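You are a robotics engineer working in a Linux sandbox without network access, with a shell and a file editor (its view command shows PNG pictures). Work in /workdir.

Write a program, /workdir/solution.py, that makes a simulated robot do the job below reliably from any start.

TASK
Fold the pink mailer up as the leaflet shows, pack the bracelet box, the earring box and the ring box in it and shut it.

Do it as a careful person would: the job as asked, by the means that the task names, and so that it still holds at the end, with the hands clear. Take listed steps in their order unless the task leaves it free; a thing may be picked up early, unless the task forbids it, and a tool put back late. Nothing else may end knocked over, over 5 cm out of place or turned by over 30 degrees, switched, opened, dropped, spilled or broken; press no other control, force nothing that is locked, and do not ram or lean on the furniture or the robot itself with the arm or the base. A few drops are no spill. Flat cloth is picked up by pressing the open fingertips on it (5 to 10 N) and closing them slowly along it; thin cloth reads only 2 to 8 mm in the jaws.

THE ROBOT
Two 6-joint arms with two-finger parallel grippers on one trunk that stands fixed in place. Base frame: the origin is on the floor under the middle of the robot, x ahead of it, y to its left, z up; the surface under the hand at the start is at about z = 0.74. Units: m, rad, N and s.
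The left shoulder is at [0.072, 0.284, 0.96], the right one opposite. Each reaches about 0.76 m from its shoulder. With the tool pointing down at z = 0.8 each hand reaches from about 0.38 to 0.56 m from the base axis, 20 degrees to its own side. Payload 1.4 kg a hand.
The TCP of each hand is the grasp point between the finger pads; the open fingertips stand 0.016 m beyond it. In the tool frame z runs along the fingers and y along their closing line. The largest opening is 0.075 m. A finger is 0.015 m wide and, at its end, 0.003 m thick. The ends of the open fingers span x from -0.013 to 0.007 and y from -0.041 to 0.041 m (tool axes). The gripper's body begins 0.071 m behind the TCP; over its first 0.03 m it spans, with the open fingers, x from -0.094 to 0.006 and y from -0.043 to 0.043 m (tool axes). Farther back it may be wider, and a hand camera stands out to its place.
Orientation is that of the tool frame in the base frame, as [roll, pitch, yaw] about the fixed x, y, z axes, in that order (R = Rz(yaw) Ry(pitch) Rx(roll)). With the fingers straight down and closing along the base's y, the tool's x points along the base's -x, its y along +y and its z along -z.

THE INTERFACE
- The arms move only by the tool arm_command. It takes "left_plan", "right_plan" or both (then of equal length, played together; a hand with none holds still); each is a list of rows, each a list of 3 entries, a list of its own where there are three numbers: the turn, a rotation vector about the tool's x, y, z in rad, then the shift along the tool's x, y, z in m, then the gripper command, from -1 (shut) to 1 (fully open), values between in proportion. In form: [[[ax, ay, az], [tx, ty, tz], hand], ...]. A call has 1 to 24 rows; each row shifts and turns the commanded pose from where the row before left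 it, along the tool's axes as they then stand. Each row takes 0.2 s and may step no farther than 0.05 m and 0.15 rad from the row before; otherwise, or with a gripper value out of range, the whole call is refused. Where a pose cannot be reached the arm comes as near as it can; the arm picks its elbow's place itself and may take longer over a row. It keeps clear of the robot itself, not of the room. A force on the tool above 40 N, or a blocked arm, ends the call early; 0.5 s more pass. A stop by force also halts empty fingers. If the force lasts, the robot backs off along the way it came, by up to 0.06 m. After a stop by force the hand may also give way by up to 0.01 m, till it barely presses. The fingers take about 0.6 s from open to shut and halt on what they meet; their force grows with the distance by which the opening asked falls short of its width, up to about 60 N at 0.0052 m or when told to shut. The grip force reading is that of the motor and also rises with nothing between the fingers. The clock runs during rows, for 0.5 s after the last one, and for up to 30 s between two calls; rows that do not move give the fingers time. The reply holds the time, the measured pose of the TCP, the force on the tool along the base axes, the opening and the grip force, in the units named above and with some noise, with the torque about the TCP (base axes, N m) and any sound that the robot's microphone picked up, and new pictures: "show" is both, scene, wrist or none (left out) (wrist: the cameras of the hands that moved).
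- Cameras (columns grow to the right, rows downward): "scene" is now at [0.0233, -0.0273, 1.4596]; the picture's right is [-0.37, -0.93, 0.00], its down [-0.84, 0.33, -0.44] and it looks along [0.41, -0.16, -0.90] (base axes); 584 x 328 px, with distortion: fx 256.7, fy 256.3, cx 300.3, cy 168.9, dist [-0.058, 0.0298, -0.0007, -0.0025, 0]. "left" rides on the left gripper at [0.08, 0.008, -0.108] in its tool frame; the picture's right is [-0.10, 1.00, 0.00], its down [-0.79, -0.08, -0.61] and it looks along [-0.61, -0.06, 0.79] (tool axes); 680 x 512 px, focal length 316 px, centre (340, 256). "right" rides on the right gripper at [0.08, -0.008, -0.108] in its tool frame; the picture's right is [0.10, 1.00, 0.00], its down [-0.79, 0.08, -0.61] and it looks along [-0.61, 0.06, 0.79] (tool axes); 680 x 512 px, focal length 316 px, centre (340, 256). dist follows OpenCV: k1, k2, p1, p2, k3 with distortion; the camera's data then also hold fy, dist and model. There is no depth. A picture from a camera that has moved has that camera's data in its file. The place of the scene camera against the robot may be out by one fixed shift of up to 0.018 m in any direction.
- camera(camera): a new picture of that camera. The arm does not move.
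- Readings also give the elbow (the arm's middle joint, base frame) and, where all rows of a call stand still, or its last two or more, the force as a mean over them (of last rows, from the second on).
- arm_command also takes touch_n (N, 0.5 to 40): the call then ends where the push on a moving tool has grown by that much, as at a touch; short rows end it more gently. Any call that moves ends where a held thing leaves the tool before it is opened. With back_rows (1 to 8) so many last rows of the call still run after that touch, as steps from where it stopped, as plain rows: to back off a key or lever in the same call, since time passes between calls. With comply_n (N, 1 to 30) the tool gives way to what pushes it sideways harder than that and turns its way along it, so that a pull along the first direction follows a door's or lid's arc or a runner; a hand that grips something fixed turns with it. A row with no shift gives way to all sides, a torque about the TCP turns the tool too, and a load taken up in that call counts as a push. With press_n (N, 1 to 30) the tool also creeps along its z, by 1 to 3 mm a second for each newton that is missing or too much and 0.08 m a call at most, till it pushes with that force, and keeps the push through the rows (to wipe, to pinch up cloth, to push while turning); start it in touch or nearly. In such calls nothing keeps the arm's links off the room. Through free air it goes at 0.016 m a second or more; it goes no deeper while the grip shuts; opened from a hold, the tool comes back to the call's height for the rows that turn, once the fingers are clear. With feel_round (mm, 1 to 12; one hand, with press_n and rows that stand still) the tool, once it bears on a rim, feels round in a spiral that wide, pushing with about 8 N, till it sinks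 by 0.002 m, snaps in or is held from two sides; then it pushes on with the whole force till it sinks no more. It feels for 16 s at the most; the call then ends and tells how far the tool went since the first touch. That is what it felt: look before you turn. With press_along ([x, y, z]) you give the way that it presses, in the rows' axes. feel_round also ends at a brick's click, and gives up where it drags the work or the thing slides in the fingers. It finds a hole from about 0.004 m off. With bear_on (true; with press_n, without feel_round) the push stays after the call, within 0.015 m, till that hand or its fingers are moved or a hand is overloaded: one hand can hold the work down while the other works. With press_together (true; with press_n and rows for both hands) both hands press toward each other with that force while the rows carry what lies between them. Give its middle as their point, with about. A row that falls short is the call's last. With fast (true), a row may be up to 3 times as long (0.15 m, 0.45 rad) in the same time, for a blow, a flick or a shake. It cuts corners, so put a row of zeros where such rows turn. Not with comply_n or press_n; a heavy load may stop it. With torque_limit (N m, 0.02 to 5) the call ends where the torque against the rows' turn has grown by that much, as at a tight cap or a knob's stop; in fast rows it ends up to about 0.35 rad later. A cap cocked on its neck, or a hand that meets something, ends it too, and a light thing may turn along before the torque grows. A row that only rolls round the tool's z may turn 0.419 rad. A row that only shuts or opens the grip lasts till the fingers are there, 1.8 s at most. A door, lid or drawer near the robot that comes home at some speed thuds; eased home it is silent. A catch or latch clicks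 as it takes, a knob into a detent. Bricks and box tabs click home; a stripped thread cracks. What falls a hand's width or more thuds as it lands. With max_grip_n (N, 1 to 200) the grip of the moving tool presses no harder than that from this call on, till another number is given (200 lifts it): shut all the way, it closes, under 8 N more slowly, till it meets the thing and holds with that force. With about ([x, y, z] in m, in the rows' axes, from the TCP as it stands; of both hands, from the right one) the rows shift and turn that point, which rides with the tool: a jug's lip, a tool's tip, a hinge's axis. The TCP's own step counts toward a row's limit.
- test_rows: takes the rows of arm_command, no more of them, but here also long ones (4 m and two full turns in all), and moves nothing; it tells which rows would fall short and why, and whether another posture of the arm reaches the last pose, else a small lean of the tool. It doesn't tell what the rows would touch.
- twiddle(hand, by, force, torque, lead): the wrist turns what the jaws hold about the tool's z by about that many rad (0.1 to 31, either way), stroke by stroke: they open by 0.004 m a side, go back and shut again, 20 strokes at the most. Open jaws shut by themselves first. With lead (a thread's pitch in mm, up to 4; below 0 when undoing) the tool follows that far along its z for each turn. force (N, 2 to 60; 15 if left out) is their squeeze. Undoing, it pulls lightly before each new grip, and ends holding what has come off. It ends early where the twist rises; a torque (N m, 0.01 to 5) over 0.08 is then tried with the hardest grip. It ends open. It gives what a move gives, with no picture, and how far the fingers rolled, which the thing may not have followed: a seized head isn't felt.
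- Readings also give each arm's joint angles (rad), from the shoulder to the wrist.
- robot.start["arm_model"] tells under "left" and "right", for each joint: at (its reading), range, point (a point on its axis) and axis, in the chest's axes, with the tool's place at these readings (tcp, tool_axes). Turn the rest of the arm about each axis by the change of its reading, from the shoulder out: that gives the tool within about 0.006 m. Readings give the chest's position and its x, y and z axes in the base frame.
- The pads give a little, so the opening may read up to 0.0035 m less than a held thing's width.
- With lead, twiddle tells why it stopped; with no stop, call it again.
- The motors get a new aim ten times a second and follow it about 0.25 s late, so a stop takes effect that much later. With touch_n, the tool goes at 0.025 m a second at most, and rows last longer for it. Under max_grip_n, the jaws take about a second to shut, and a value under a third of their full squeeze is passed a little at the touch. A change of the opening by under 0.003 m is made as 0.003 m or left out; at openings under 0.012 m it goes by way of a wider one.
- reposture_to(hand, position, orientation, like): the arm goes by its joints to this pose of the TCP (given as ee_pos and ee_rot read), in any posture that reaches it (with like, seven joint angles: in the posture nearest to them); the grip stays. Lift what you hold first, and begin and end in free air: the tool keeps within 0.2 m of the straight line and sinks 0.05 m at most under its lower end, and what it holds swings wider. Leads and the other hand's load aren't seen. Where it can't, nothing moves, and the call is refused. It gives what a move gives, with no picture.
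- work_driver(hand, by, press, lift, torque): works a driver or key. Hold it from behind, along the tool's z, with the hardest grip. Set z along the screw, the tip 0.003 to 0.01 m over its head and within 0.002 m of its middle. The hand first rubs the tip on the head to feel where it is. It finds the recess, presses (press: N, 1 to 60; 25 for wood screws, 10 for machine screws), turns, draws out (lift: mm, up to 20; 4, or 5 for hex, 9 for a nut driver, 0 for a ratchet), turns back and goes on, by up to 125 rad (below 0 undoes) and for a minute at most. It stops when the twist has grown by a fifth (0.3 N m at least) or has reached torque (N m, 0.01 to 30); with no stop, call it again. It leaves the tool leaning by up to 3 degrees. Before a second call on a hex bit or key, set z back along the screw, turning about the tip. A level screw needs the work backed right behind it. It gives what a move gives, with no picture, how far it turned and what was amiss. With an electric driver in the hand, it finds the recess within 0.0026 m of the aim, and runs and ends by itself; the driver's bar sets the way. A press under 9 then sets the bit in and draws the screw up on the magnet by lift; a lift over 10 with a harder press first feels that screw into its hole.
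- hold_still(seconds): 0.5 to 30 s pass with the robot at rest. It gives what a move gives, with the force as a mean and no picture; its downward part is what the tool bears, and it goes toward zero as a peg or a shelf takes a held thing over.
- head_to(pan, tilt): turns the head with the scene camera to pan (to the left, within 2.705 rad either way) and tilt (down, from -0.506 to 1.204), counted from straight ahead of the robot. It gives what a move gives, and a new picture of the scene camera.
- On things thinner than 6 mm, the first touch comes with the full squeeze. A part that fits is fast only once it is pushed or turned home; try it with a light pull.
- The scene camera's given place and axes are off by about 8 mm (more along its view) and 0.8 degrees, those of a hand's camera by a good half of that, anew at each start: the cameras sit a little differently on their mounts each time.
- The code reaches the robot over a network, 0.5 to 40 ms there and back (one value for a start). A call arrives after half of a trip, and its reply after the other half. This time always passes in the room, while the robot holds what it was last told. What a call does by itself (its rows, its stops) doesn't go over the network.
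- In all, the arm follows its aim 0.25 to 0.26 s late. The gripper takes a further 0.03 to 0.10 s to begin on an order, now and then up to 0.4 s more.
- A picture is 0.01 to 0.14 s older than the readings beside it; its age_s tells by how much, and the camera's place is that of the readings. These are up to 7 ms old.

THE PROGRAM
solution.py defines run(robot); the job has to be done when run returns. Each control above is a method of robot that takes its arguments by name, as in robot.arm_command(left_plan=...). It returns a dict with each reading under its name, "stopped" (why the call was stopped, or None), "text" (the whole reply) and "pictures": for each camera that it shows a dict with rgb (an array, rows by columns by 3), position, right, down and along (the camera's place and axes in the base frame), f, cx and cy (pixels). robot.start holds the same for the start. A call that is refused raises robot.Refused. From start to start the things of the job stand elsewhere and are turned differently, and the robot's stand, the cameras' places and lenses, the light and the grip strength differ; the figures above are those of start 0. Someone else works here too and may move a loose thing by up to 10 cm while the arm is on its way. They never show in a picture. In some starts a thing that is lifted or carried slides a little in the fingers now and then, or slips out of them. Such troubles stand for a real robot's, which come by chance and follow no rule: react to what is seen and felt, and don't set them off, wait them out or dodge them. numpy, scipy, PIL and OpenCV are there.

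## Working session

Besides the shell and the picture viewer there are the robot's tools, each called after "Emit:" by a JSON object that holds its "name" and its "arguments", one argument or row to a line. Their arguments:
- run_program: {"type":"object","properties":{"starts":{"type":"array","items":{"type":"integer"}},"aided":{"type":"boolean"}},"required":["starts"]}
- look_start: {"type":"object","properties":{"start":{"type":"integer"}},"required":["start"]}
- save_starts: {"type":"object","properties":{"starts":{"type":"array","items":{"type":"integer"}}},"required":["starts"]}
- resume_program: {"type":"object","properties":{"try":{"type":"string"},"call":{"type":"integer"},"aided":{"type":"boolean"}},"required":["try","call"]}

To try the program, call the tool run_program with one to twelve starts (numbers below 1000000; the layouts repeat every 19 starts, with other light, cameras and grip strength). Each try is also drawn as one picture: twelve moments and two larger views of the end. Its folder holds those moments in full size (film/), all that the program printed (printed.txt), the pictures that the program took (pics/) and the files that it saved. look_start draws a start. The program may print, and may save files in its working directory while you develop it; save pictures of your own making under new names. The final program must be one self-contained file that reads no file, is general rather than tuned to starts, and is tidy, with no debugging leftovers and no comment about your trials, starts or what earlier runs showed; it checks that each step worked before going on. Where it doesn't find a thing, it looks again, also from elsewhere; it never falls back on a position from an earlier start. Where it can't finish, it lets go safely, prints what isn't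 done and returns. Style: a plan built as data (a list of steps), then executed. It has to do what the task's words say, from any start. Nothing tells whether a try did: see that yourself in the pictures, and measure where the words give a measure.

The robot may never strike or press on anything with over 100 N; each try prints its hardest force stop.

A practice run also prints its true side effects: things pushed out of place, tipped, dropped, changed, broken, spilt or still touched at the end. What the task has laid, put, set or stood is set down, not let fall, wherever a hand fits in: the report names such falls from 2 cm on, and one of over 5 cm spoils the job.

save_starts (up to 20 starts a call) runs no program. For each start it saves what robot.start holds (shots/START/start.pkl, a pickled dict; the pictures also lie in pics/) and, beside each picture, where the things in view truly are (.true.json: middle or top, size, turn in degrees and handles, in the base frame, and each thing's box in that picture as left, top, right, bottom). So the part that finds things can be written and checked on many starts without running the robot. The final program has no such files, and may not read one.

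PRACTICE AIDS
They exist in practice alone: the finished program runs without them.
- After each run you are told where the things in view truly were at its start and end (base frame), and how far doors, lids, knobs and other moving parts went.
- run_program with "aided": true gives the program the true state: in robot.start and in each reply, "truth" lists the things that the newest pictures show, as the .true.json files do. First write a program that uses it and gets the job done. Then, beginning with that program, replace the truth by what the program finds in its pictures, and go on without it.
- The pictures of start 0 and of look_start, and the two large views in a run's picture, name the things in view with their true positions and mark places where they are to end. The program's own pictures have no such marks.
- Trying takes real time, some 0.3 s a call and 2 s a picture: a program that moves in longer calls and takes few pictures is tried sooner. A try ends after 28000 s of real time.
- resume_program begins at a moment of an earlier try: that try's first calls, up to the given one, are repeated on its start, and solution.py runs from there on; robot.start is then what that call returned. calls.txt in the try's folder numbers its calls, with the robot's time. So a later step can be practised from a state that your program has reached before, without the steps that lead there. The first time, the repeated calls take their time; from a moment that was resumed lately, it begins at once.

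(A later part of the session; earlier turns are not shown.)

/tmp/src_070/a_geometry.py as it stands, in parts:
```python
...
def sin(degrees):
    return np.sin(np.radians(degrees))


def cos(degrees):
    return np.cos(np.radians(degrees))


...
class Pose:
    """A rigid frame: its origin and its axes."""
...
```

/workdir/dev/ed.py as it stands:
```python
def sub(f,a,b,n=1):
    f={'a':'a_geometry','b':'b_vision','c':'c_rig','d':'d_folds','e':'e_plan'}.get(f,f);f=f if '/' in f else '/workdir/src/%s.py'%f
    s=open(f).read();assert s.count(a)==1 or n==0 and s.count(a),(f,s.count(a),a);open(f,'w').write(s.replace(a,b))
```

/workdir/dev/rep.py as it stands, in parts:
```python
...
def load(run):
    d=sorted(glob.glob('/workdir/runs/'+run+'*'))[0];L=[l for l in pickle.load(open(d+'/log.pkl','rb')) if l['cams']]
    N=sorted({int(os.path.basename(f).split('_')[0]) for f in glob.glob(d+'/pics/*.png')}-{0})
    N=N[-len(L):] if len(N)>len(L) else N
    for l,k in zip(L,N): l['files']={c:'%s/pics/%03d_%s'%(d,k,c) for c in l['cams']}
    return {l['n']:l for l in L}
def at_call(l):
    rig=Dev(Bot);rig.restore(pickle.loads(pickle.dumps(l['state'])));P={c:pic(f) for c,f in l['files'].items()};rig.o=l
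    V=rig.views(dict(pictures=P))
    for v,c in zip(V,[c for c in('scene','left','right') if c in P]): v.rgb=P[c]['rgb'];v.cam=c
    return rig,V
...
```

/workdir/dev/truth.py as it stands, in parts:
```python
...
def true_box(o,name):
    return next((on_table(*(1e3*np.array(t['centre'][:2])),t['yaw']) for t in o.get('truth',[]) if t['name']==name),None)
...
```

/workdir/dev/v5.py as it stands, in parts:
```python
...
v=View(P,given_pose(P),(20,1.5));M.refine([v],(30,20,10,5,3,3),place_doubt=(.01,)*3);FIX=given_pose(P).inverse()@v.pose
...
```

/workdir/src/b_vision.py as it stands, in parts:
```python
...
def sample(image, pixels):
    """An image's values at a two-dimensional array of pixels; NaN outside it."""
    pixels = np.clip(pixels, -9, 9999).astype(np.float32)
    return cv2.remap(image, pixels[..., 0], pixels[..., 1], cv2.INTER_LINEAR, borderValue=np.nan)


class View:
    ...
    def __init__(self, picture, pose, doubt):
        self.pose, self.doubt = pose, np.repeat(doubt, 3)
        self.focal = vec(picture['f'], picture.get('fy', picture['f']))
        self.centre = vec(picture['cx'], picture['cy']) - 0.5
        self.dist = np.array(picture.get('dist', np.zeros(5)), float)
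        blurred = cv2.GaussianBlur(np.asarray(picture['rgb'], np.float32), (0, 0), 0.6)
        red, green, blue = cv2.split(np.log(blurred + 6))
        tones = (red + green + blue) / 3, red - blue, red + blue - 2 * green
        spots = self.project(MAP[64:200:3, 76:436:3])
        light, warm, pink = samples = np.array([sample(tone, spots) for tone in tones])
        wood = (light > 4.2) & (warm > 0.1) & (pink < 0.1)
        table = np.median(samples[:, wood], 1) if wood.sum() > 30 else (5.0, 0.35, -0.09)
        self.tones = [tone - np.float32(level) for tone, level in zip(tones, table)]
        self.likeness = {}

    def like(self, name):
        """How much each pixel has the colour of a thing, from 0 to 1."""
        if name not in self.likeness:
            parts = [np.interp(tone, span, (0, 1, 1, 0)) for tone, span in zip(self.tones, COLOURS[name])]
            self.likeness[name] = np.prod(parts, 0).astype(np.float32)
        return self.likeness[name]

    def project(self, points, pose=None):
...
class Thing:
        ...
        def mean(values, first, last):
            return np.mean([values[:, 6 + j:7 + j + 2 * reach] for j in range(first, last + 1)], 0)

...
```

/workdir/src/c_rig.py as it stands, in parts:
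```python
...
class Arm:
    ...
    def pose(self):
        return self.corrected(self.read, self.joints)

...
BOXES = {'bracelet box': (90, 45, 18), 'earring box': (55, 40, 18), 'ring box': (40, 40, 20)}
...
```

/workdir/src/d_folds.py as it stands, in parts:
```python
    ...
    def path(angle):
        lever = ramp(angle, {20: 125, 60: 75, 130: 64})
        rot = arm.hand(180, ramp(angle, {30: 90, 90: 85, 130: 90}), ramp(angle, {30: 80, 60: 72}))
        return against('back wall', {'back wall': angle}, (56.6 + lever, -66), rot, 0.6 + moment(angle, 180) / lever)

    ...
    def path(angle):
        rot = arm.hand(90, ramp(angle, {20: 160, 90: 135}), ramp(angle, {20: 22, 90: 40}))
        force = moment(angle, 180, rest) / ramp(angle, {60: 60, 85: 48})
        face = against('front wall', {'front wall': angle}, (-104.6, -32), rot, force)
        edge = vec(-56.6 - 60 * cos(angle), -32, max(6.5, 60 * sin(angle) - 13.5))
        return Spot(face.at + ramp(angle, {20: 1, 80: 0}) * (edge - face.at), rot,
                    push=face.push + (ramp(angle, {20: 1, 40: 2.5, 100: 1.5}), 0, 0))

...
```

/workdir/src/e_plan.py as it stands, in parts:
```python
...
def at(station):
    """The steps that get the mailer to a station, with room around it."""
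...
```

```bash
cd /workdir/dev; cat rep.py; grep -n "look_at" ../runs/072_start31/dev.txt | head -3 | cut -c1-150; grep -n "look_at" ../runs/072_start33/dev.txt | head -2| cut -c1-150; sed -n 26,44p ../runs/072_start22/dev.txt | cut -c1-170; sed -n 411,452p ../runs/072_start22/dev.txt | cut -c1-170
```

```text
# offline replay of the pictures of an aided run
import sys,glob,pickle,json,os,build
_s=open('/workdir/dev/h_real.py').read().replace("open('dev.txt','w')","sys.stdout")
exec(compile(build.source()+open('/workdir/dev/truth.py').read()+_s,'sol','exec'))
class Bot:
    start=pickle.load(open('/workdir/shots/13/start.pkl','rb'))
def pic(f):
    d=json.load(open(f+'.json'));d['rgb']=cv2.imread(f+'.png')[...,::-1].copy();return d
def load(run):
    d=sorted(glob.glob('/workdir/runs/'+run+'*'))[0];L=[l for l in pickle.load(open(d+'/log.pkl','rb')) if l['cams']]
    N=sorted({int(os.path.basename(f).split('_')[0]) for f in glob.glob(d+'/pics/*.png')}-{0})
    N=N[-len(L):] if len(N)>len(L) else N
    for l,k in zip(L,N): l['files']={c:'%s/pics/%03d_%s'%(d,k,c) for c in l['cams']}
    return {l['n']:l for l in L}
def at_call(l):
    rig=Dev(Bot);rig.restore(pickle.loads(pickle.dumps(l['state'])));P={c:pic(f) for c,f in l['files'].items()};rig.o=l
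    V=rig.views(dict(pictures=P))
    for v,c in zip(V,[c for c in('scene','left','right') if c in P]): v.rgb=P[c]['rgb'];v.cam=c
    return rig,V
def overlay(things,V,size=(452,340)):
    ims=[]
    for v in V:
        im=v.rgb[...,::-1].copy();sc=im.shape[0]<400
        if sc: im=cv2.resize(im[70:250,180:420],None,fx=2,fy=2,interpolation=cv2.INTER_CUBIC)
        for M in things:
            if M.pose is None: continue
            e=M.edges(v,list(M.unfold(M.angles,M.pose).values()));px=(e.pixels-(179.5,69.5))*2 if sc else e.pixels
            if not len(px): continue
            for p,o,k in zip(px,e.open,M.contrast(v,e,2)[0].max(1)>.5): cv2.circle(im,tuple(np.clip(p,-99,999).astype(int)),1,((0,255,0) if o else (255,255,0)) if k else (255,0,0),-1)
        ims.append(cv2.resize(im if sc else im[::-1,::-1],size,interpolation=cv2.INTER_AREA))
    return np.hstack(ims)
26:    21 61s look_at  r(-24,-317,106) F(6,0,0) w64.6 g0 r  :: 420,-23,15 
28:    22 63s look_at  r(-28,-323,42) F(-2,0,1) w64.6 g0 r  :: 420,-23,15 
38:    27 77s look_at  r(-24,-318,105) F(-5,0,2) w65.0 g0 r  :: 420,-23,15 
26:    21 61s look_at  r(78,-285,106) F(1,0,2) w64.8 g0 r  :: 262,-155,6 
36:    26 76s look_at  r(81,-286,106) F(-6,3,-1) w65.0 g0 r  :: 262,-155,6 
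  61s #21 [1] move the boxes out of the way (try 0)
    22 67s look_at  r(41,-286,106) F(0,0,2) w64.8 g0 r  :: 363,-55,23 
      bracelet box 516,-304,65 in mailer 44,-289,42 err [-0.7  0.3 -0.3]
    23 69s look_at  r(43,-288,42) F(0,1,2) w64.8 g0 r  :: 363,-55,23 
      bracelet box None 470,-353,65
   TROUBLE the bracelet box is not where it was
    24 71s let_go  r(34,-297,115) F(0,-1,-2) w74.9 g0   :: 363,-55,23 
    25 72s let_go repo r(33,-296,115) F(6,0,1) w74.9 g0   :: 363,-55,23 
    26 75s survey  l(31,212,149) F(0,0,-2) w0.0 g43 r(-50,-211,149) F(-8,3,-2) w0.0 g44 s+r+l  :: 363,-55,23 
   survey 1s #26 M 363,-55,23 err [-0.7 -0.6 -0. ]  |  
      bracelet box None 466,-358,65
  75s #26 [1] move the boxes out of the way (try 1)
    27 79s find  l(42,456,219) F(0,-1,-3) w74.9 g0 r(-252,-243,219) F(3,0,2) w75.0 g0 s+r+l  :: 363,-55,23 
    28 85s look_at  r(-27,-318,106) F(-5,0,0) w65.0 g0 r  :: 363,-55,23 
      bracelet box 466,-358,65 in mailer -23,-319,42 err [-1.4  0.7  0.1]
    29 86s look_at  r(-24,-318,41) F(0,-1,1) w65.0 g0 r  :: 363,-55,23 
      bracelet box 466,-358,65 in mailer -23,-319,42 err [-1.   0.6 -0.1]
    30 88s pick_up  r(-24,-317,6) F(-1,0,2) w65.0 g0   :: 363,-55,23 
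    31 91s pick_up  r(-24,-317,6) F(0,-1,2) w43.8 g18   :: 363,-55,23 
 890s #333 [12] pack the bracelet box (try 0)
    334 893s look_at  r(110,-409,108) F(-4,2,0) w65.0 g0 r  :: 350,-19,1 Li=91 Lt=88 Rt=86
      bracelet box 466,-426,1 in mailer 111,-409,0 err [-3.2 -2.3 -0.7]
    335 895s look_at  r(112,-410,44) F(0,0,2) w65.0 g0 r  :: 350,-19,1 Li=91 Lt=88 Rt=86
      bracelet box 466,-426,1 in mailer 111,-409,0 err [-1.8 -1.7 -0.7]
    336 897s pick_up  r(112,-408,9) F(-1,-1,2) w65.0 g0   :: 350,-19,1 Li=91 Lt=88 Rt=86
    337 900s pick_up  r(112,-409,8) F(1,0,0) w43.8 g18   :: 350,-19,1 Li=91 Lt=88 Rt=86
    338 905s move_box  r(-3,-75,84) F(-4,-3,-1) w43.8 g18   :: 350,-19,1 Lt=88 Ri=93 Rt=86
    339 906s move_box  r(3,0,84) F(-2,-4,0) w43.8 g18 r  :: 350,-19,1 Li=91 Lt=88 Ri=93 Rt=86
     slippage 24 true -1,1,7 0
    340 909s move_box  r(27,-1,37) F(-5,-4,2) w43.8 g18   :: 370,-19,0 Li=91 Lt=88 Ri=93 Rt=86
    341 910s move_box  r(28,0,23) F(-2,-3,0) w43.8 g17   :: 370,-19,0 Li=91 Lt=88 Ri=93 Rt=86
    342 912s move_box  r(27,0,15) F(1,1,3) w43.8 g17   :: 370,-19,0 Li=91 Lt=88 Ri=93 Rt=86
    343 913s move_box  r(27,0,14) F(-2,-2,4) w43.8 g18   :: 370,-19,0 Li=91 Lt=88 Ri=93 Rt=86
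    344 914s move_box  r(28,0,12) F(0,-1,6) w43.8 g18   :: 370,-19,0 Li=91 Lt=88 Ri=93 Rt=86
    345 916s move_box  r(28,1,38) F(1,-1,-3) w51.8 g0   :: 370,-19,0 Li=91 Lt=88 Ri=93 Rt=86
    346 917s look_at  r(29,1,99) F(0,0,-3) w51.8 g0 r  :: 370,-19,0 Li=91 Lt=88 Ri=93 Rt=86
      bracelet box None 379,-21,0
   TROUBLE the bracelet box is not where it was
    347 919s let_go  r(-4,1,167) F(3,2,-2) w65.9 g0   :: 370,-19,0 Li=91 Lt=88 Ri=93 Rt=86
    348 920s let_go repo r(-4,2,167) F(1,0,1) w65.9 g0   :: 370,-19,0 Li=91 Lt=88 Ri=93 Rt=86
    349 923s survey  l(-10,215,148) F(0,-1,-2) w0.0 g43 r(-10,-216,150) F(-4,1,0) w0.0 g45 s+r+l  :: 370,-19,0 Li=91 Lt=88 Ri=93 Rt=86
   survey 1s #349 M 370,-19,0 err [ 0.9 -0.6 -0.6] Lbe=90 Li=91+9 Lo=90 Lt=88-8 lid=-16+3 Rbe=90 Ri=93+6 Rw=14 Ro=90 Rt=86-6 | b=87 f=90 
      bracelet box None 379,-21,0
 923s #349 [12] slide the mailer into place (try 0)
    350 929s slide_by_wall  r(-12,-91,38) F(-1,0,0) w9.0 g37   :: 370,-20,0 Li=91 Lt=88 Ri=94 Rt=86
    351 930s tow  r(-31,-91,39) F(4,2,1) w9.0 g37   :: 352,-21,1 Li=91 Lt=88 Ri=94 Rt=86
    352 932s slide_by_wall  r(-46,-89,98) F(3,0,-3) w40.0 g0   :: 352,-21,1 Lt=88 Ri=94 Rt=85
    353 934s survey  l(-11,215,149) F(2,-1,-3) w0.0 g43 r(-10,-216,150) F(-4,1,-1) w0.0 g45 s+r+l  :: 352,-21,1 Li=91 Lt=88 Ri=94 Rt=85
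   survey 1s #353 M 352,-21,1 err [ 0.5 -0.3 -0.7] Lbe=90 Li=91+9 Lo=90 Lt=88-8 lid=-17+3 Rbe=90 Ri=94+5 Rw=14 Ro=90 Rt=85-5 | b=87 f=91 
      bracelet box None 360,-23,1
 934s #353 [12] pack the bracelet box (try 1)
    354 937s find  l(-127,405,220) F(2,0,-1) w75.0 g0 r(-129,-356,221) F(2,-1,0) w75.0 g0 s+r+l  :: 352,-21,1 Li=91 Lt=88 Ri=94 Rt=85
    355 940s survey  l(-10,216,150) F(6,0,0) w0.0 g42 r(-9,-215,150) F(-5,0,0) w0.0 g39 s+r+l  :: 352,-21,1 Li=91 Lt=88 Ri=94 Rt=85
   survey 1s #355 M 352,-21,1 err [ 0.3 -0.1 -0.7] Lbe=90 Li=91+9 Lo=90 Lt=88-8 lid=-17+3 Rbe=90 Ri=94+5 Rw=14 Ro=90 Rt=85-5 | b=87 f=91 
 940s #355 [13] pack the earring box (try 0)
    356 944s look_at  r(1,-373,105) F(4,-1,0) w75.0 g0 r  :: 352,-21,1 Li=91 Lt=88 Rt=85
      earring box 361,-398,-90 in mailer 4,-377,-91 err [-0.6 -1.5 -0.3]
    357 946s look_at  r(6,-377,42) F(0,1,3) w75.0 g0 r  :: 352,-21,1 Li=91 Lt=88 Rt=85
      earring box 361,-398,-90 in mailer 4,-377,-91 err [-0.1 -2.  -0.2]
    358 948s pick_up  r(7,-378,6) F(0,-1,3) w75.0 g0   :: 352,-21,1 Li=91 Lt=88 Rt=85
    359 950s pick_up  r(7,-379,5) F(-3,2,1) w53.8 g18   :: 352,-21,1 Li=91 Lt=88 Rt=85
```

```bash
cd /workdir/dev; cat > /tmp/bb.py <<'E'
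import sys;sys.path.insert(0,'/workdir/dev')
from rep import *
rows=[]
for a in sys.argv[2:]:
    run,n=a.split(':');L=load(run);rig,V=at_call(L[int(n)]);v=V[-1]
    name=sys.argv[1];lk=v.like(name)
    im=np.hstack([v.rgb[::-1,::-1,::-1],np.dstack([v.like('table'),lk,v.like('mailer')])[::-1,::-1]*255]).astype(np.uint8)
    rows.append(cv2.resize(im,None,fx=.55,fy=.55,interpolation=cv2.INTER_AREA))
    t=[t for t in L[int(n)]['truth'] if t['name']==name]
    if t:
        c=rig.frame@(1e3*np.array(t[0]['centre'])+(0,0,9));p=v.project(c[None])[0].astype(int)
        print(a,p,[np.round(np.median(x[max(0,p[1]-25):p[1]+25,p[0]-25:p[0]+25]),2) for x in v.tones])
if len(rows)%2: rows.append(rows[0]*0)
cv2.imwrite('/tmp/a.png',np.vstack([np.hstack(rows[i:i+2]) for i in range(0,len(rows),2)]))
E
python3 /tmp/bb.py "bracelet box" 072_start31:21 072_start31:22 072_start33:21 072_start22:335 072_start22:339 072_start22:346
```

```text
072_start31:21 [340 135] [np.float32(0.21), np.float32(-0.13), np.float32(0.03)]
072_start31:22 [348 203] [np.float32(0.15), np.float32(-0.11), np.float32(0.03)]
072_start33:21 [331 137] [np.float32(-0.0), np.float32(-0.05), np.float32(0.06)]
072_start22:335 [338 173] [np.float32(-0.37), np.float32(-0.16), np.float32(0.04)]
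072_start22:339 [326 234] [np.float32(-0.68), np.float32(-0.05), np.float32(0.01)]
072_start22:346 [333  93] [np.float32(-0.12), np.float32(-0.06), np.float32(0.01)]
```

View /tmp/a.png

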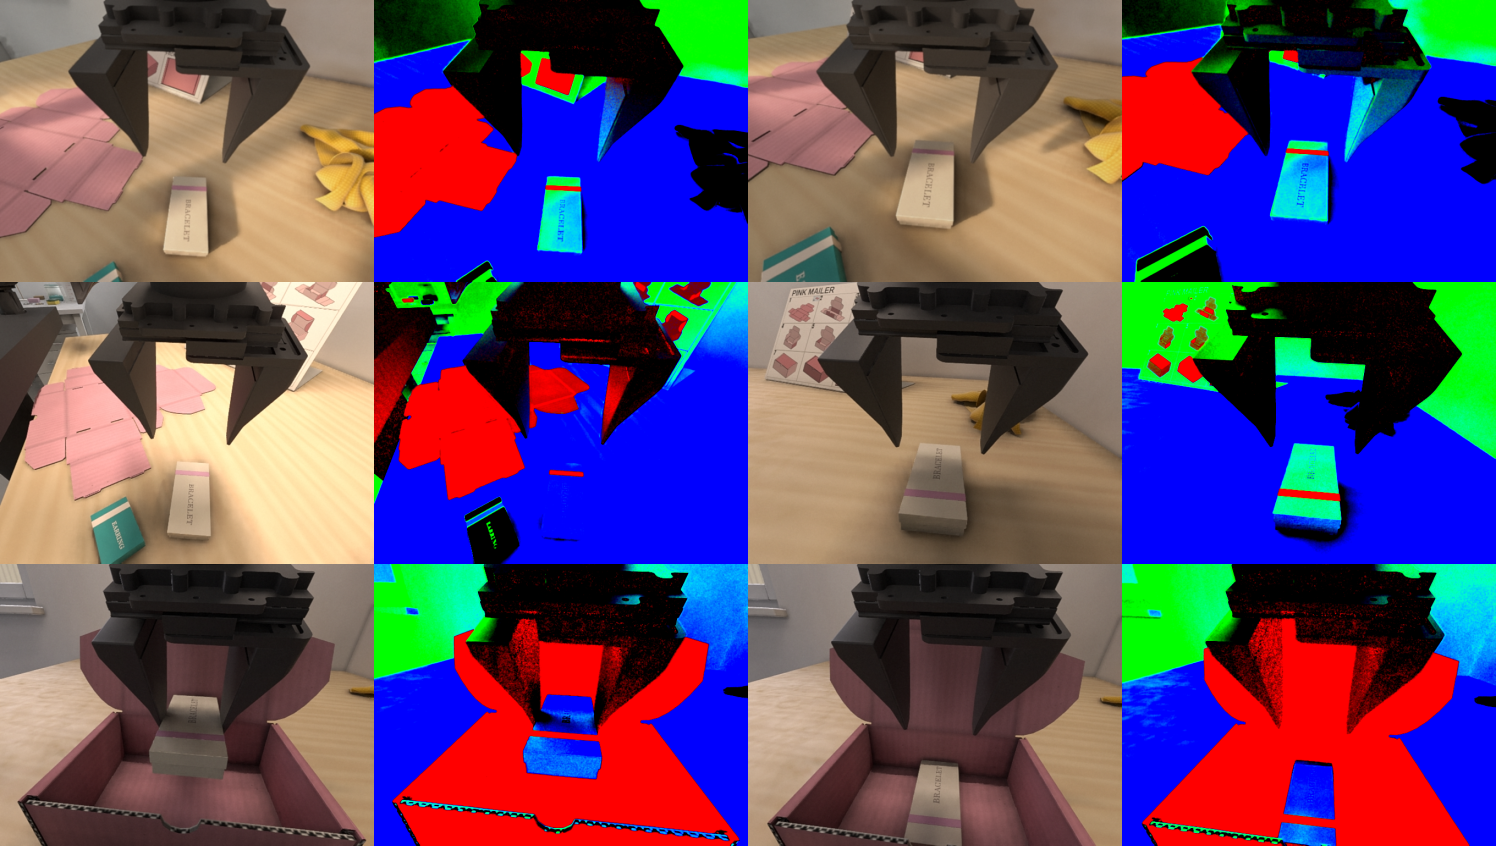

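```bash
cd /workdir/dev; cat truth.py; cat > /tmp/bs.py <<'E'
import sys;sys.path.insert(0,'/workdir/dev')
from rep import *
out=[]
for d in sorted(glob.glob('/workdir/runs/07[012]*')):
    run=os.path.basename(d)
    if not os.path.exists(d+'/log.pkl'): continue
    try: L=load(run)
    except Exception as e: print(run,e);continue
    for n,l in L.items():
        if l['by'] not in('look_at','move_box','find','get_bearings') and n%40: continue
        if 'latched' not in l['state']['rig']: l['state']['rig']['latched']=set()
        try: rig,V=at_call(l)
        except Exception as e: print(run,n,e);continue
        for name in BOXES:
            t=[t for t in l.get('truth',[]) if t['name']==name]
            if not t: continue
            T=true_box(l,name);T=Pose(rig.frame@(1e3*np.array(t[0]['centre'])-(0,0,BOXES[name][2]/2)),rig.frame.rot@T.rot)
            a,b,h=BOXES[name]
            for v in V:
                g=np.mgrid[-1:1:15j,-1:1:15j].T
                pts=T@np.dstack([g[...,0]*(a/2-6),g[...,1]*(b/2-6),g[...,0]*0+h]);p=v.project(pts)
                if not(((pts-v.pose.at)@v.pose.rot)[...,2]>30).all(): continue
                ins=np.array([sample(x,p) for x in v.tones]).reshape(3,-1)
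                if np.isnan(ins).mean()>.3: continue
                ang=np.linspace(0,6.28,60)[None];p=v.project(T@np.dstack([np.cos(ang)*(a/2+35),np.sin(ang)*(b/2+35),ang*0]))
                ring=np.array([sample(x,p) for x in v.tones]).reshape(3,-1)
                out.append((run,n,l['by'],v.cam,name,np.nanmedian(ins,1),np.nanmedian(ring,1),np.linalg.norm(T.at-v.pose.at),T.at[2]-740))
pickle.dump(out,open('/tmp/bs.pkl','wb'))
E
time python3 /tmp/bs.py; python3 - <<'E'
import pickle,numpy as np
np.set_printoptions(precision=2,suppress=True)
o=pickle.load(open('/tmp/bs.pkl','rb'))
for r in o:
    if r[4]=='bracelet box' and r[2] in('look_at','move_box') and r[7]<300 and not(r[0][-2:] in('31','33') and r[1]>24): print(r[0][:3],r[0][9:],r[1],r[2][:4],r[5],r[6],'%.2f'%(r[5][1]-r[6][1]),int(r[8]))
E
```

```text
import pickle, base64, time, traceback, sys
np.set_printoptions(precision=1,suppress=True,linewidth=200)
SHORT={'left':'L','right':'R','front':'f','back':'b','ear':'e','wall':'','outer':'o','inner':'i','top':'t','lid':'lid','wing':'w','tuck':'tuck','flap':''}
def short(n): return ''.join(SHORT[w] for w in n.split()).replace('lidw','w')
def true_angles(o): return {t['name'][12:]:t['now'] for t in o.get('truth',[]) if 'now' in t and t['name'].startswith('pink mailer ')}
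def true_mailer(o):
    d={t['name']:t for t in o.get('truth',[])}
    if 'pink mailer' not in d: return None
    m=d['pink mailer'];A=[0];B=[complex(*m['centre'][:2])*1e3]
    for k,v in {'left outer wall':93.3j,'right outer wall':-93.3j,'front wall':-56.6,'back wall':56.6}.items():
        if 'pink mailer '+k in d: A.append(v);B.append(complex(*d['pink mailer '+k]['pivot'][:2])*1e3)
    a=np.array(A,complex);b=np.array(B);r=((b-b.mean())*(a-a.mean()).conj()).sum()+2e4*np.exp(1j*np.radians(m['yaw']+90));r/=abs(r);c=b.mean()-r*a.mean()
    return on_table(c.real,c.imag,np.degrees(np.angle(r)))
def true_box(o,name):
    return next((on_table(*(1e3*np.array(t['centre'][:2])),t['yaw']) for t in o.get('truth',[]) if t['name']==name),None)
def I(v): return ','.join('%d'%round(x) for x in v)
def xyy(p): return I((*p.at[:2],p.yaw))
def fmt(A): return ' '.join(sorted('%s=%.0f'%(short(n),a) for n,a in A.items() if abs(a)>1.5))
070 1 21 look [ 0.09 -0.19  0.05] [-0.12  0.01  0.  ] -0.21 0
070 1 22 look [ 0.05 -0.19  0.05] [-0.29  0.02 -0.  ] -0.21 0
070 1 31 look [-0.12 -0.15  0.04] [-0.11  0.02  0.  ] -0.17 0
070 1 34 look [ 0.14 -0.19  0.06] [-0.09  0.02 -0.  ] -0.21 0
070 1 43 look [ 0.1  -0.18  0.05] [-0.1   0.01 -0.  ] -0.19 0
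070 15 21 look [ 0.06 -0.19  0.05] [-0.01  0.    0.  ] -0.19 0
070 15 22 look [-0.11 -0.19  0.05] [-0.11  0.    0.  ] -0.19 0
070 15 31 look [-0.1  -0.18  0.04] [-0.51  0.02 -0.01] -0.20 0
070 15 272 look [-0.04 -0.19  0.04] [-0.27  0.03 -0.02] -0.22 0
070 15 273 look [-0.26 -0.18  0.04] [-0.23  0.02 -0.01] -0.20 0
070 15 283 look [-0.12 -0.17  0.07] [-0.75 -0.    0.5 ] -0.17 3
070 15 296 look [-0.11 -0.16  0.05] [-0.61 -0.06  0.45] -0.10 3
070 15 309 look [ 0.04 -0.18  0.07] [-0.71 -0.05  0.48] -0.13 3
070 4 21 look [ 0.26 -0.19  0.05] [0.02 0.   0.  ] -0.19 0
070 4 22 look [ 0.14 -0.19  0.05] [-0.1  0.   0. ] -0.19 0
070 4 31 look [-0.18 -0.16  0.04] [-0.05  0.01 -0.  ] -0.17 0
070 4 34 look [-1.62 -0.09  0.05] [-0.16 -0.    0.01] -0.09 0
070 4 344 look [ 0.28 -0.19  0.04] [ 0.07 -0.02  0.01] -0.17 0
070 6 21 look [-0.07 -0.19  0.04] [-0.14 -0.    0.  ] -0.19 0
070 6 22 look [-0.22 -0.19  0.05] [-0.19  0.    0.01] -0.19 0
070 6 31 look [-0.11 -0.18  0.04] [-0.11  0.01 -0.  ] -0.19 0
070 6 34 look [-1.36 -0.23  0.07] [-0.17  0.    0.  ] -0.23 0
071 1 21 look [ 0.09 -0.19  0.05] [-0.15  0.01  0.  ] -0.21 0
071 1 22 look [ 0.06 -0.19  0.05] [-0.26  0.01 -0.  ] -0.20 0
071 1 31 look [-0.11 -0.16  0.04] [-0.11  0.02  0.  ] -0.17 0
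071 1 34 look [ 0.14 -0.19  0.06] [-0.08  0.01 -0.  ] -0.20 0
071 1 43 look [ 0.1  -0.18  0.05] [-0.11  0.02 -0.  ] -0.20 0
071 1 284 look [-0.06 -0.16  0.05] [-0.09  0.02 -0.01] -0.19 0
071 1 285 look [-0.31 -0.14  0.04] [-0.15  0.03 -0.  ] -0.18 0
071 1 295 look [-0.24 -0.13  0.05] [-0.98  0.07  0.47] -0.21 3
071 1 297 look [-0.22 -0.14  0.05] [-0.87  0.06  0.48] -0.20 3
071 1 298 look [-0.58 -0.1   0.04] [-1.06  0.08  0.44] -0.18 3
071 1 305 look [-0.18 -0.14  0.05] [-0.86  0.07  0.48] -0.22 3
071 1 306 look [-0.57 -0.09  0.05] [-1.    0.09  0.44] -0.18 3
071 1 311 look [-0.19 -0.14  0.05] [-0.87  0.08  0.48] -0.22 3
071 1 312 look [-0.58 -0.09  0.04] [-1.02  0.1   0.45] -0.19 3
071 4 21 look [ 0.26 -0.19  0.05] [ 0.01 -0.    0.  ] -0.19 0
071 4 22 look [ 0.14 -0.18  0.05] [-0.09  0.    0.01] -0.19 0
071 4 31 look [-0.18 -0.15  0.03] [-0.05  0.02 -0.  ] -0.17 0
071 4 34 look [-1.63 -0.09  0.05] [-0.16 -0.    0.  ] -0.08 0
071 6 21 look [-0.07 -0.19  0.04] [-0.14 -0.    0.  ] -0.19 0
071 6 22 look [-0.23 -0.19  0.05] [-0.18  0.    0.01] -0.20 0
071 6 31 look [-0.11 -0.18  0.04] [-0.09  0.01 -0.  ] -0.20 0
071 6 34 look [-1.36 -0.23  0.07] [-0.17  0.01  0.  ] -0.23 0
071 6 314 look [ 0.   -0.19  0.05] [-0.06  0.01 -0.01] -0.21 0
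071 6 315 look [-0.21 -0.19  0.05] [-0.12  0.01 -0.01] -0.20 0
071 6 325 look [-0.04 -0.18  0.07] [-0.79 -0.02  0.52] -0.16 3
071 6 338 look [ 0.02 -0.16  0.07] [-0.59 -0.03  0.49] -0.13 3
071 6 351 look [ 0.14 -0.19  0.07] [-0.78 -0.05  0.52] -0.13 3
071 9 21 look [-0.15 -0.16  0.04] [-0.18  0.02  0.  ] -0.18 0
071 9 22 look [-0.26 -0.16  0.04] [-0.27  0.02  0.  ] -0.17 0
071 9 31 look [-0.13 -0.16  0.04] [-0.12  0.03 -0.01] -0.19 0
071 9 34 look [ 0.28 -0.2   0.05] [ 0.01 -0.01  0.01] -0.19 0
072 19 349 look [ 0.07 -0.19  0.05] [-0.04  0.   -0.  ] -0.19 0
072 19 350 look [-0.27 -0.18  0.05] [-0.15  0.01 -0.  ] -0.19 0
072 19 354 move [-0.58 -0.15  0.05] [-0.8   0.02  0.47] -0.17 76
072 19 361 look [-0.22 -0.15  0.06] [-0.9   0.04  0.49] -0.19 3
072 19 368 move [-0.75 -1.04 -0.65] [-0.89 -0.02  0.5 ] -1.02 3
072 19 375 look [-0.14 -0.16  0.08] [-0.86 -0.03  0.49] -0.13 3
072 19 381 move [-0.52 -0.29  0.18] [-0.93 -0.    0.56] -0.29 3
072 19 388 look [ 0.06 -0.19  0.06] [-0.69 -0.06  0.5 ] -0.14 3
072 21 21 look [ 0.23 -0.21  0.06] [ 0.04 -0.    0.  ] -0.21 0
072 21 22 look [ 0.2  -0.21  0.06] [-0.03 -0.01  0.  ] -0.20 0
072 21 25 move [-0.46 -0.2   0.05] [-0.23  0.01  0.  ] -0.20 27
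072 21 32 look [-0.01 -0.21  0.06] [-0.09  0.01  0.  ] -0.21 0
072 21 35 look [-0.73 -0.32  0.1 ] [-0.25 -0.07  0.04] -0.25 0
072 21 38 move [-1.11 -0.37  0.11] [-0.98 -0.38  0.12] 0.00 0
072 21 291 look [-0.02 -0.2   0.06] [-0.07  0.01 -0.01] -0.22 0
072 21 292 look [-0.11 -0.2   0.05] [-0.16  0.01 -0.  ] -0.20 0
072 21 296 move [-0.2  -0.17  0.07] [-0.74  0.01  0.53] -0.18 74
072 21 302 look [-0.07 -0.16  0.08] [-0.7  -0.01  0.51] -0.15 3
072 21 309 move [-0.8  -1.03 -0.63] [-0.74 -0.04  0.5 ] -0.99 3
072 21 316 look [ 0.02 -0.14  0.07] [-0.67 -0.08  0.46] -0.07 3
072 21 323 move [-0.43 -0.32  0.53] [-1.01 -0.05  0.55] -0.28 3
072 21 330 look [ 0.03 -0.16  0.07] [-0.88 -0.07  0.51] -0.09 3
072 22 22 look [-0.09 -0.13  0.03] [-0.11  0.04 -0.01] -0.17 0
072 22 28 look [-0.08 -0.16  0.03] [-0.04  0.01 -0.01] -0.17 0
072 22 29 look [-0.36 -0.14  0.03] [-0.41  0.03 -0.01] -0.17 0
072 22 32 move [-0.71 -0.15  0.03] [-0.12  0.03 -0.01] -0.19 28
072 22 39 look [-0.17 -0.16  0.04] [-0.1   0.03 -0.01] -0.18 0
072 22 41 look [ 0.1  -0.18  0.05] [-0.15  0.01 -0.  ] -0.20 0
072 22 42 look [ 0.08 -0.17  0.05] [-0.24  0.02  0.  ] -0.19 0
072 22 45 move [ 0.11 -0.15  0.04] [-0.47 -0.09 -0.01] -0.06 0
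072 22 52 look [ 0.11 -0.17  0.04] [-0.1   0.03 -0.01] -0.19 0
072 22 334 look [-0.04 -0.16  0.04] [-0.08  0.03 -0.02] -0.19 0
072 22 335 look [-0.32 -0.16  0.04] [-0.12  0.04 -0.02] -0.19 0
072 22 339 move [-0.54 -0.04  0.01] [-1.04  0.12  0.44] -0.16 75
072 22 346 look [-0.22 -0.06  0.01] [-0.99  0.12  0.46] -0.17 3
072 22 361 move [-0.97 -0.95 -0.68] [-1.02  0.03  0.5 ] -0.99 3
072 22 368 look [-0.19 -0.1   0.05] [-0.89  0.03  0.48] -0.13 3
072 22 375 move [-0.48 -0.39  0.35] [-0.81 -0.04  0.55] -0.35 3
072 22 382 look [ 0.17 -0.19  0.06] [-0.57 -0.08  0.51] -0.11 3
072 26 21 look [ 0.12 -0.2   0.05] [-0.11  0.01 -0.01] -0.20 0
072 26 22 look [ 0.13 -0.2   0.05] [-0.29  0.    0.  ] -0.20 0
072 26 25 move [-0.71 -0.16  0.04] [-0.32  0.01  0.  ] -0.18 26
072 26 32 look [-0.2  -0.17  0.04] [-0.12  0.01 -0.  ] -0.19 0
072 26 34 look [-0.01 -0.18  0.04] [-0.29  0.01  0.  ] -0.19 0
072 26 35 look [ 0.1  -0.18  0.04] [-0.24  0.    0.01] -0.19 0
072 26 38 move [ 0.04 -0.19  0.05] [-0.23  0.    0.  ] -0.19 0
072 26 45 look [ 0.04 -0.18  0.04] [-0.16  0.    0.  ] -0.18 0
072 26 275 look [ 0.08 -0.19  0.05] [-0.04 -0.01 -0.01] -0.18 0
072 26 276 look [-0.12 -0.18  0.04] [-0.11  0.   -0.01] -0.18 0
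072 26 280 move [-0.65 -0.18  0.07] [-0.81 -0.02  0.49] -0.16 78
072 26 287 look [-0.22 -0.17  0.07] [-0.75 -0.    0.49] -0.17 3
072 26 293 move [-0.84 -1.03 -0.65] [-0.84 -0.04  0.48] -0.99 3
072 26 300 look [-0.23 -0.16  0.07] [-0.62 -0.07  0.46] -0.10 3
072 26 307 move [-0.7  -0.56  1.09] [-0.92 -0.02  0.56] -0.54 3
072 26 314 look [-0.09 -0.18  0.07] [-0.69 -0.06  0.49] -0.12 3
072 27 21 look [-0.19 -0.14  0.02] [-0.16  0.05 -0.02] -0.19 0
072 27 22 look [-0.35 -0.13  0.03] [-0.2   0.04 -0.02] -0.17 0
072 27 25 move [-0.66 -0.16  0.04] [-0.18  0.02 -0.01] -0.18 28
072 27 32 look [-0.11 -0.17  0.04] [-0.11  0.02 -0.01] -0.19 0
072 27 70 look [-1.13 -0.32  0.1 ] [-1.06 -0.28  0.07] -0.04 0
072 27 73 move [-1.22 -0.33  0.1 ] [-1.07 -0.29  0.08] -0.04 0
072 27 270 look [-0.08 -0.18  0.04] [-0.08  0.02 -0.01] -0.20 0
072 27 271 look [-0.27 -0.17  0.04] [-0.12  0.02 -0.01] -0.19 0
072 27 275 move [-0.64 -0.12  0.05] [-0.82  0.02  0.47] -0.14 75
072 27 282 look [-0.21 -0.13  0.05] [-0.87  0.05  0.48] -0.19 3
072 27 289 move [-0.73 -0.82 -0.46] [-0.78 -0.05  0.48] -0.76 3
072 27 296 look [-0.12 -0.15  0.06] [-0.74 -0.05  0.47] -0.11 3
072 27 302 move [-0.52 -0.55  1.1 ] [-0.74 -0.03  0.55] -0.52 3
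072 27 309 look [ 0.1  -0.19  0.07] [-0.63 -0.06  0.51] -0.13 3
072 30 21 look [-0.07 -0.16  0.04] [-0.07  0.01 -0.  ] -0.17 0
072 30 22 look [-0.23 -0.15  0.03] [-0.19  0.02 -0.  ] -0.16 0
072 30 25 move [-0.61 -0.15  0.03] [-0.55  0.02 -0.01] -0.17 27
072 30 32 look [-0.06 -0.17  0.03] [-0.14  0.02 -0.  ] -0.19 0
072 30 35 look [-1.27 -0.3   0.08] [-1.17 -0.28  0.06] -0.01 0
072 30 38 move [-1.58 -0.3   0.07] [-1.45 -0.29  0.06] -0.01 0
072 30 259 look [ 0.02 -0.17  0.03] [-0.09  0.02 -0.  ] -0.19 0
072 30 260 look [-0.2  -0.16  0.03] [-0.13  0.01 -0.01] -0.18 0
072 30 264 move [-0.56 -0.15  0.05] [-0.77  0.05  0.47] -0.19 75
072 30 271 look [-0.01 -0.17  0.06] [-0.76  0.02  0.47] -0.19 3
072 30 278 move [-0.91 -0.99 -0.64] [-0.92 -0.02  0.47] -0.97 3
072 30 285 look [-0.16 -0.13  0.05] [-0.89 -0.03  0.46] -0.10 3
072 30 292 move [-0.72 -0.53  1.  ] [-1.05  0.01  0.54] -0.54 3
072 30 299 look [ 0.12 -0.18  0.06] [-0.72 -0.04  0.49] -0.14 3
072 31 21 look [ 0.16 -0.14  0.04] [-0.13  0.02  0.  ] -0.15 0
072 31 22 look [ 0.14 -0.12  0.03] [-0.2   0.02  0.  ] -0.15 0
072 33 21 look [-0.01 -0.04  0.05] [ 0.05  0.12 -0.  ] -0.16 0
072 36 21 look [-0.15 -0.17  0.04] [-0.15  0.    0.  ] -0.17 0
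072 36 22 look [-0.3  -0.15  0.04] [-0.15  0.01  0.  ] -0.15 0
072 36 25 move [-0.82 -0.14  0.04] [-0.2  0.   0. ] -0.15 26
072 36 32 look [-0.13 -0.16  0.04] [-0.06  0.01 -0.  ] -0.17 0
072 36 34 look [ 0.15 -0.17  0.04] [-0.07 -0.   -0.  ] -0.17 0
072 36 35 look [ 0.14 -0.18  0.04] [-0.09 -0.01 -0.  ] -0.17 0
072 36 38 move [-1.62 -0.26  0.06] [-0.75 -0.01  0.  ] -0.25 0
072 36 45 look [-1.24 -0.02  0.03] [-0.44  0.02 -0.  ] -0.04 0
072 36 141 look [-1.33 -0.16  0.08] [-0.35  0.01 -0.  ] -0.17 0
072 36 142 look [-1.11 -0.06  0.04] [-0.48 -0.02  0.01] -0.04 0
072 36 145 move [-0.91 -0.17  0.02] [-1.15 -0.28 -0.  ] 0.11 0
072 36 152 look [-0.15 -0.16  0.04] [-0.43  0.01  0.  ] -0.16 0
072 36 306 look [-0.08 -0.17  0.04] [-0.08  0.   -0.  ] -0.17 0
072 36 307 look [-0.37 -0.16  0.03] [-0.11  0.   -0.  ] -0.16 0
072 36 311 move [-0.87 -0.14  0.08] [-0.96  0.02  0.49] -0.16 77
072 36 318 look [-0.3  -0.16  0.07] [-0.95  0.06  0.47] -0.22 3
072 36 325 move [-0.7  -1.01 -0.65] [-0.95 -0.03  0.48] -0.99 3
072 36 332 look [-0.34 -0.14  0.06] [-0.71 -0.03  0.46] -0.11 3
072 36 338 move [-0.66 -0.49  1.1 ] [-1.    0.01  0.59] -0.50 3
072 36 345 look [-0.02 -0.18  0.07] [-0.7  -0.05  0.51] -0.13 3
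072 37 263 look [-0.12 -0.17  0.03] [-0.05  0.   -0.  ] -0.17 0
072 37 264 look [-0.33 -0.15  0.03] [-0.12  0.01 -0.  ] -0.16 0
072 37 268 move [-0.66 -0.16  0.05] [-0.98  0.04  0.5 ] -0.20 73
072 37 275 look [-0.09 -0.16  0.05] [-1.1   0.01  0.48] -0.17 3
072 37 282 move [-0.62 -1.04 -0.67] [-1.12 -0.03  0.49] -1.01 3
072 37 289 look [-0.13 -0.16  0.06] [-0.72 -0.04  0.48] -0.12 3
072 37 295 move [-0.91 -0.48  1.13] [-1.   -0.    0.56] -0.48 3
072 37 302 look [ 0.19 -0.19  0.06] [-0.78 -0.05  0.52] -0.14 3
real	0m16.318s
user	0m15.350s
sys	0m0.445s
```

```bash
cd /workdir/dev; cp -r ../src /tmp/src_072; cat ed.py; python3 - <<'E'
from ed import *
sub('b',"""        self.tones = [tone - np.float32(level) for tone, level in zip(tones, table)]
""","""        light, warm, pink = (tone - np.float32(level) for tone, level in zip(tones, table))
        for least in (-0.22, -0.08):  # the light's colour varies: warmth is counted from the table or card close by
            ground = np.float32((light > -1.2) & (pink > -0.15) & (warm > least + pink / 6) & (warm < 0.35))
            warm = warm - cv2.blur(ground * warm, (151, 151)) / (cv2.blur(ground, (151, 151)) + 0.05)
        self.tones = light, warm, pink
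""")
E
python3 /tmp/bs.py; python3 - <<'E'
import pickle,numpy as np
np.set_printoptions(precision=2,suppress=True)
o=pickle.load(open('/tmp/bs.pkl','rb'))
for name in('bracelet box','earring box','ring box'):
  for tag,f in(('scene',lambda r:r[3]=='scene' and r[8]<1),('wrist far',lambda r:r[3]!='scene' and 300<r[7]<450 and r[8]<1),('look',lambda r:r[3]!='scene' and r[2]=='look_at' and r[7]<300 and r[8]<1),('tray',lambda r:r[3]!='scene' and r[2]=='look_at' and r[7]<300 and 1<r[8]<5),('hand',lambda r:r[2]=='move_box' and r[8]>20)):
    a=np.array([np.r_[r[5],r[6][1]] for r in o if r[4]==name and f(r) and (r[5][0]>-1 or name!='bracelet box')])
    print(name[:4],tag,len(a),*[np.nanpercentile(a[:,i],(2,10,50,90,98)) for i in range(4)])
E
```

```text
def sub(f,a,b,n=1):
    f={'a':'a_geometry','b':'b_vision','c':'c_rig','d':'d_folds','e':'e_plan'}.get(f,f);f=f if '/' in f else '/workdir/src/%s.py'%f
    s=open(f).read();assert s.count(a)==1 or n==0 and s.count(a),(f,s.count(a),a);open(f,'w').write(s.replace(a,b))
brac scene 137 [-0.69  0.02  0.12  0.21  0.37] [-0.23 -0.21 -0.2  -0.18 -0.09] [0.01 0.03 0.04 0.06 0.06] [-0.08 -0.02 -0.01  0.    0.01]
brac wrist far 66 [-0.9  -0.08  0.12  0.19  0.25] [-0.3  -0.26 -0.18 -0.17 -0.01] [0.01 0.02 0.04 0.05 0.1 ] [-0.17 -0.01  0.    0.01  0.01]
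brac look 108 [-0.36 -0.28 -0.06  0.18  0.26] [-0.19 -0.18 -0.16 -0.12 -0.1 ] [0.03 0.03 0.04 0.05 0.06] [-0.02 -0.01  0.01  0.01  0.02]
brac tray 37 [-0.58 -0.31 -0.12  0.11  0.17] [-0.18 -0.17 -0.13 -0.1  -0.09] [0.03 0.05 0.06 0.07 0.08] [-0.07 -0.06 -0.03  0.    0.01]
brac hand 14 [-0.85 -0.78 -0.64 -0.48 -0.27] [-0.11 -0.11 -0.09 -0.07 -0.06] [0.01 0.03 0.05 0.07 0.08] [-0.07 -0.05 -0.01 -0.    0.  ]
earr scene 152 [-0.77 -0.56 -0.42 -0.28 -0.23] [-0.9  -0.88 -0.76 -0.42 -0.26] [-0.53 -0.5  -0.42 -0.16 -0.02] [-0.02 -0.01 -0.    0.01  0.02]
earr wrist far 114 [-0.74 -0.53 -0.42 -0.36 -0.19] [-1.06 -1.03 -0.88 -0.49 -0.05] [-0.68 -0.66 -0.55 -0.25 -0.01] [-0.01 -0.01 -0.    0.    0.01]
earr look 95 [-1.09 -0.96 -0.71 -0.44 -0.4 ] [-1.11 -1.09 -1.06 -1.03 -1.02] [-0.71 -0.69 -0.68 -0.67 -0.66] [-0.01 -0.01 -0.    0.01  0.01]
earr tray 20 [-0.72 -0.57 -0.44 -0.27 -0.22] [-1.05 -1.03 -0.96 -0.94 -0.93] [-0.65 -0.64 -0.62 -0.61 -0.6 ] [-0.08 -0.06 -0.04 -0.01 -0.01]
earr hand 15 [-1.23 -1.11 -0.74 -0.47 -0.45] [-1.1  -1.08 -1.05 -1.01 -1.01] [-0.69 -0.68 -0.68 -0.66 -0.66] [-0.06 -0.05 -0.03 -0.    0.01]
ring scene 152 [-1.25 -0.57 -0.33 -0.06  0.01] [-0.51 -0.5  -0.42 -0.17 -0.09] [0.08 0.19 0.68 0.93 0.98] [-0.11 -0.02 -0.01  0.01  0.01]
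ring wrist far 88 [-0.81 -0.56 -0.48 -0.28 -0.09] [-0.56 -0.54 -0.48 -0.32 -0.02] [0.06 0.44 0.89 1.09 1.11] [-0.02 -0.01 -0.01  0.    0.  ]
ring look 67 [-1.19 -0.98 -0.72 -0.51 -0.16] [-0.61 -0.6  -0.57 -0.55 -0.54] [0.98 1.08 1.13 1.15 1.16] [-0.01 -0.01  0.    0.01  0.01]
ring tray 10 [-0.8  -0.71 -0.6  -0.48 -0.43] [-0.57 -0.56 -0.55 -0.48 -0.47] [0.86 1.06 1.11 1.15 1.17] [-0.09 -0.07 -0.04 -0.01 -0.01]
ring hand 17 [-1.4  -1.3  -1.05 -0.88 -0.72] [-0.64 -0.6  -0.58 -0.54 -0.53] [0.99 1.02 1.09 1.11 1.13] [-0.02 -0.02 -0.    0.01  0.02]
```

```bash
cd /workdir/dev; python3 - <<'E'
from ed import *
sub('b',"""        for least in (-0.22, -0.08):  # the light's colour varies: warmth is counted from the table or card close by
            ground = np.float32((light > -1.2) & (pink > -0.15) & (warm > least + pink / 6) & (warm < 0.35))
            warm = warm - cv2.blur(ground * warm, (151, 151)) / (cv2.blur(ground, (151, 151)) + 0.05)
        self.tones = light, warm, pink
""","""        ground = np.float32((light > -1.2) & (pink > -0.15) & (warm > pink / 6 - 0.06 - glare / 5) & (warm < 0.35))
        nearby = cv2.blur(ground * warm, (151, 151)) / (cv2.blur(ground, (151, 151)) + 0.05)
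        self.tones = light, warm - nearby, pink
""")
sub('b',"""        tones = (red + green + blue) / 3, red - blue, red + blue - 2 * green
""","""        tones, glare = ((red + green + blue) / 3, red - blue, red + blue - 2 * green), np.float32(red > np.log(256))
""")
sub('b',"(pink < 0.1)\n","(pink < 0.1) & (sample(glare, spots) == 0)\n")
E
python3 /tmp/bs.py; cat > /tmp/bs2.py <<'E'
import pickle,numpy as np
np.set_printoptions(precision=2,suppress=True)
o=pickle.load(open('/tmp/bs.pkl','rb'))
for name in('bracelet box',):
  for tag,f in(('scene',lambda r:r[3]=='scene' and r[8]<1),('wrist far',lambda r:r[3]!='scene' and 300<r[7]<450 and r[8]<1),('look',lambda r:r[3]!='scene' and r[2]=='look_at' and r[7]<300 and r[8]<1),('tray',lambda r:r[3]!='scene' and r[2]=='look_at' and r[7]<300 and 1<r[8]<5),('hand',lambda r:r[2]=='move_box' and r[8]>20)):
    a=np.array([np.r_[r[5],r[6][1]] for r in o if r[4]==name and f(r) and (r[5][0]>-1 or name!='bracelet box')])
    print(name[:4],tag,len(a),*[np.nanpercentile(a[:,i],(2,10,50,90,98)) for i in range(4)])
E
python3 /tmp/bs2.py
```

```text
brac scene 137 [-0.68  0.02  0.12  0.21  0.37] [-0.22 -0.21 -0.19 -0.18 -0.08] [0.01 0.03 0.04 0.06 0.06] [-0.09 -0.02 -0.01  0.    0.01]
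brac wrist far 66 [-0.9  -0.08  0.14  0.21  0.31] [-0.34 -0.27 -0.19 -0.18 -0.02] [-0.03  0.01  0.04  0.05  0.1 ] [-0.19 -0.02 -0.01  0.01  0.01]
brac look 108 [-0.36 -0.26 -0.01  0.19  0.28] [-0.22 -0.21 -0.18 -0.16 -0.14] [0.   0.03 0.04 0.05 0.06] [-0.02 -0.01 -0.    0.01  0.02]
brac tray 37 [-0.58 -0.31 -0.12  0.11  0.17] [-0.24 -0.23 -0.2  -0.17 -0.15] [0.03 0.05 0.06 0.07 0.08] [-0.12 -0.11 -0.07  0.    0.01]
brac hand 14 [-0.85 -0.78 -0.64 -0.48 -0.27] [-0.23 -0.22 -0.19 -0.16 -0.11] [0.01 0.03 0.05 0.07 0.08] [-0.09 -0.08 -0.02  0.    0.01]
```

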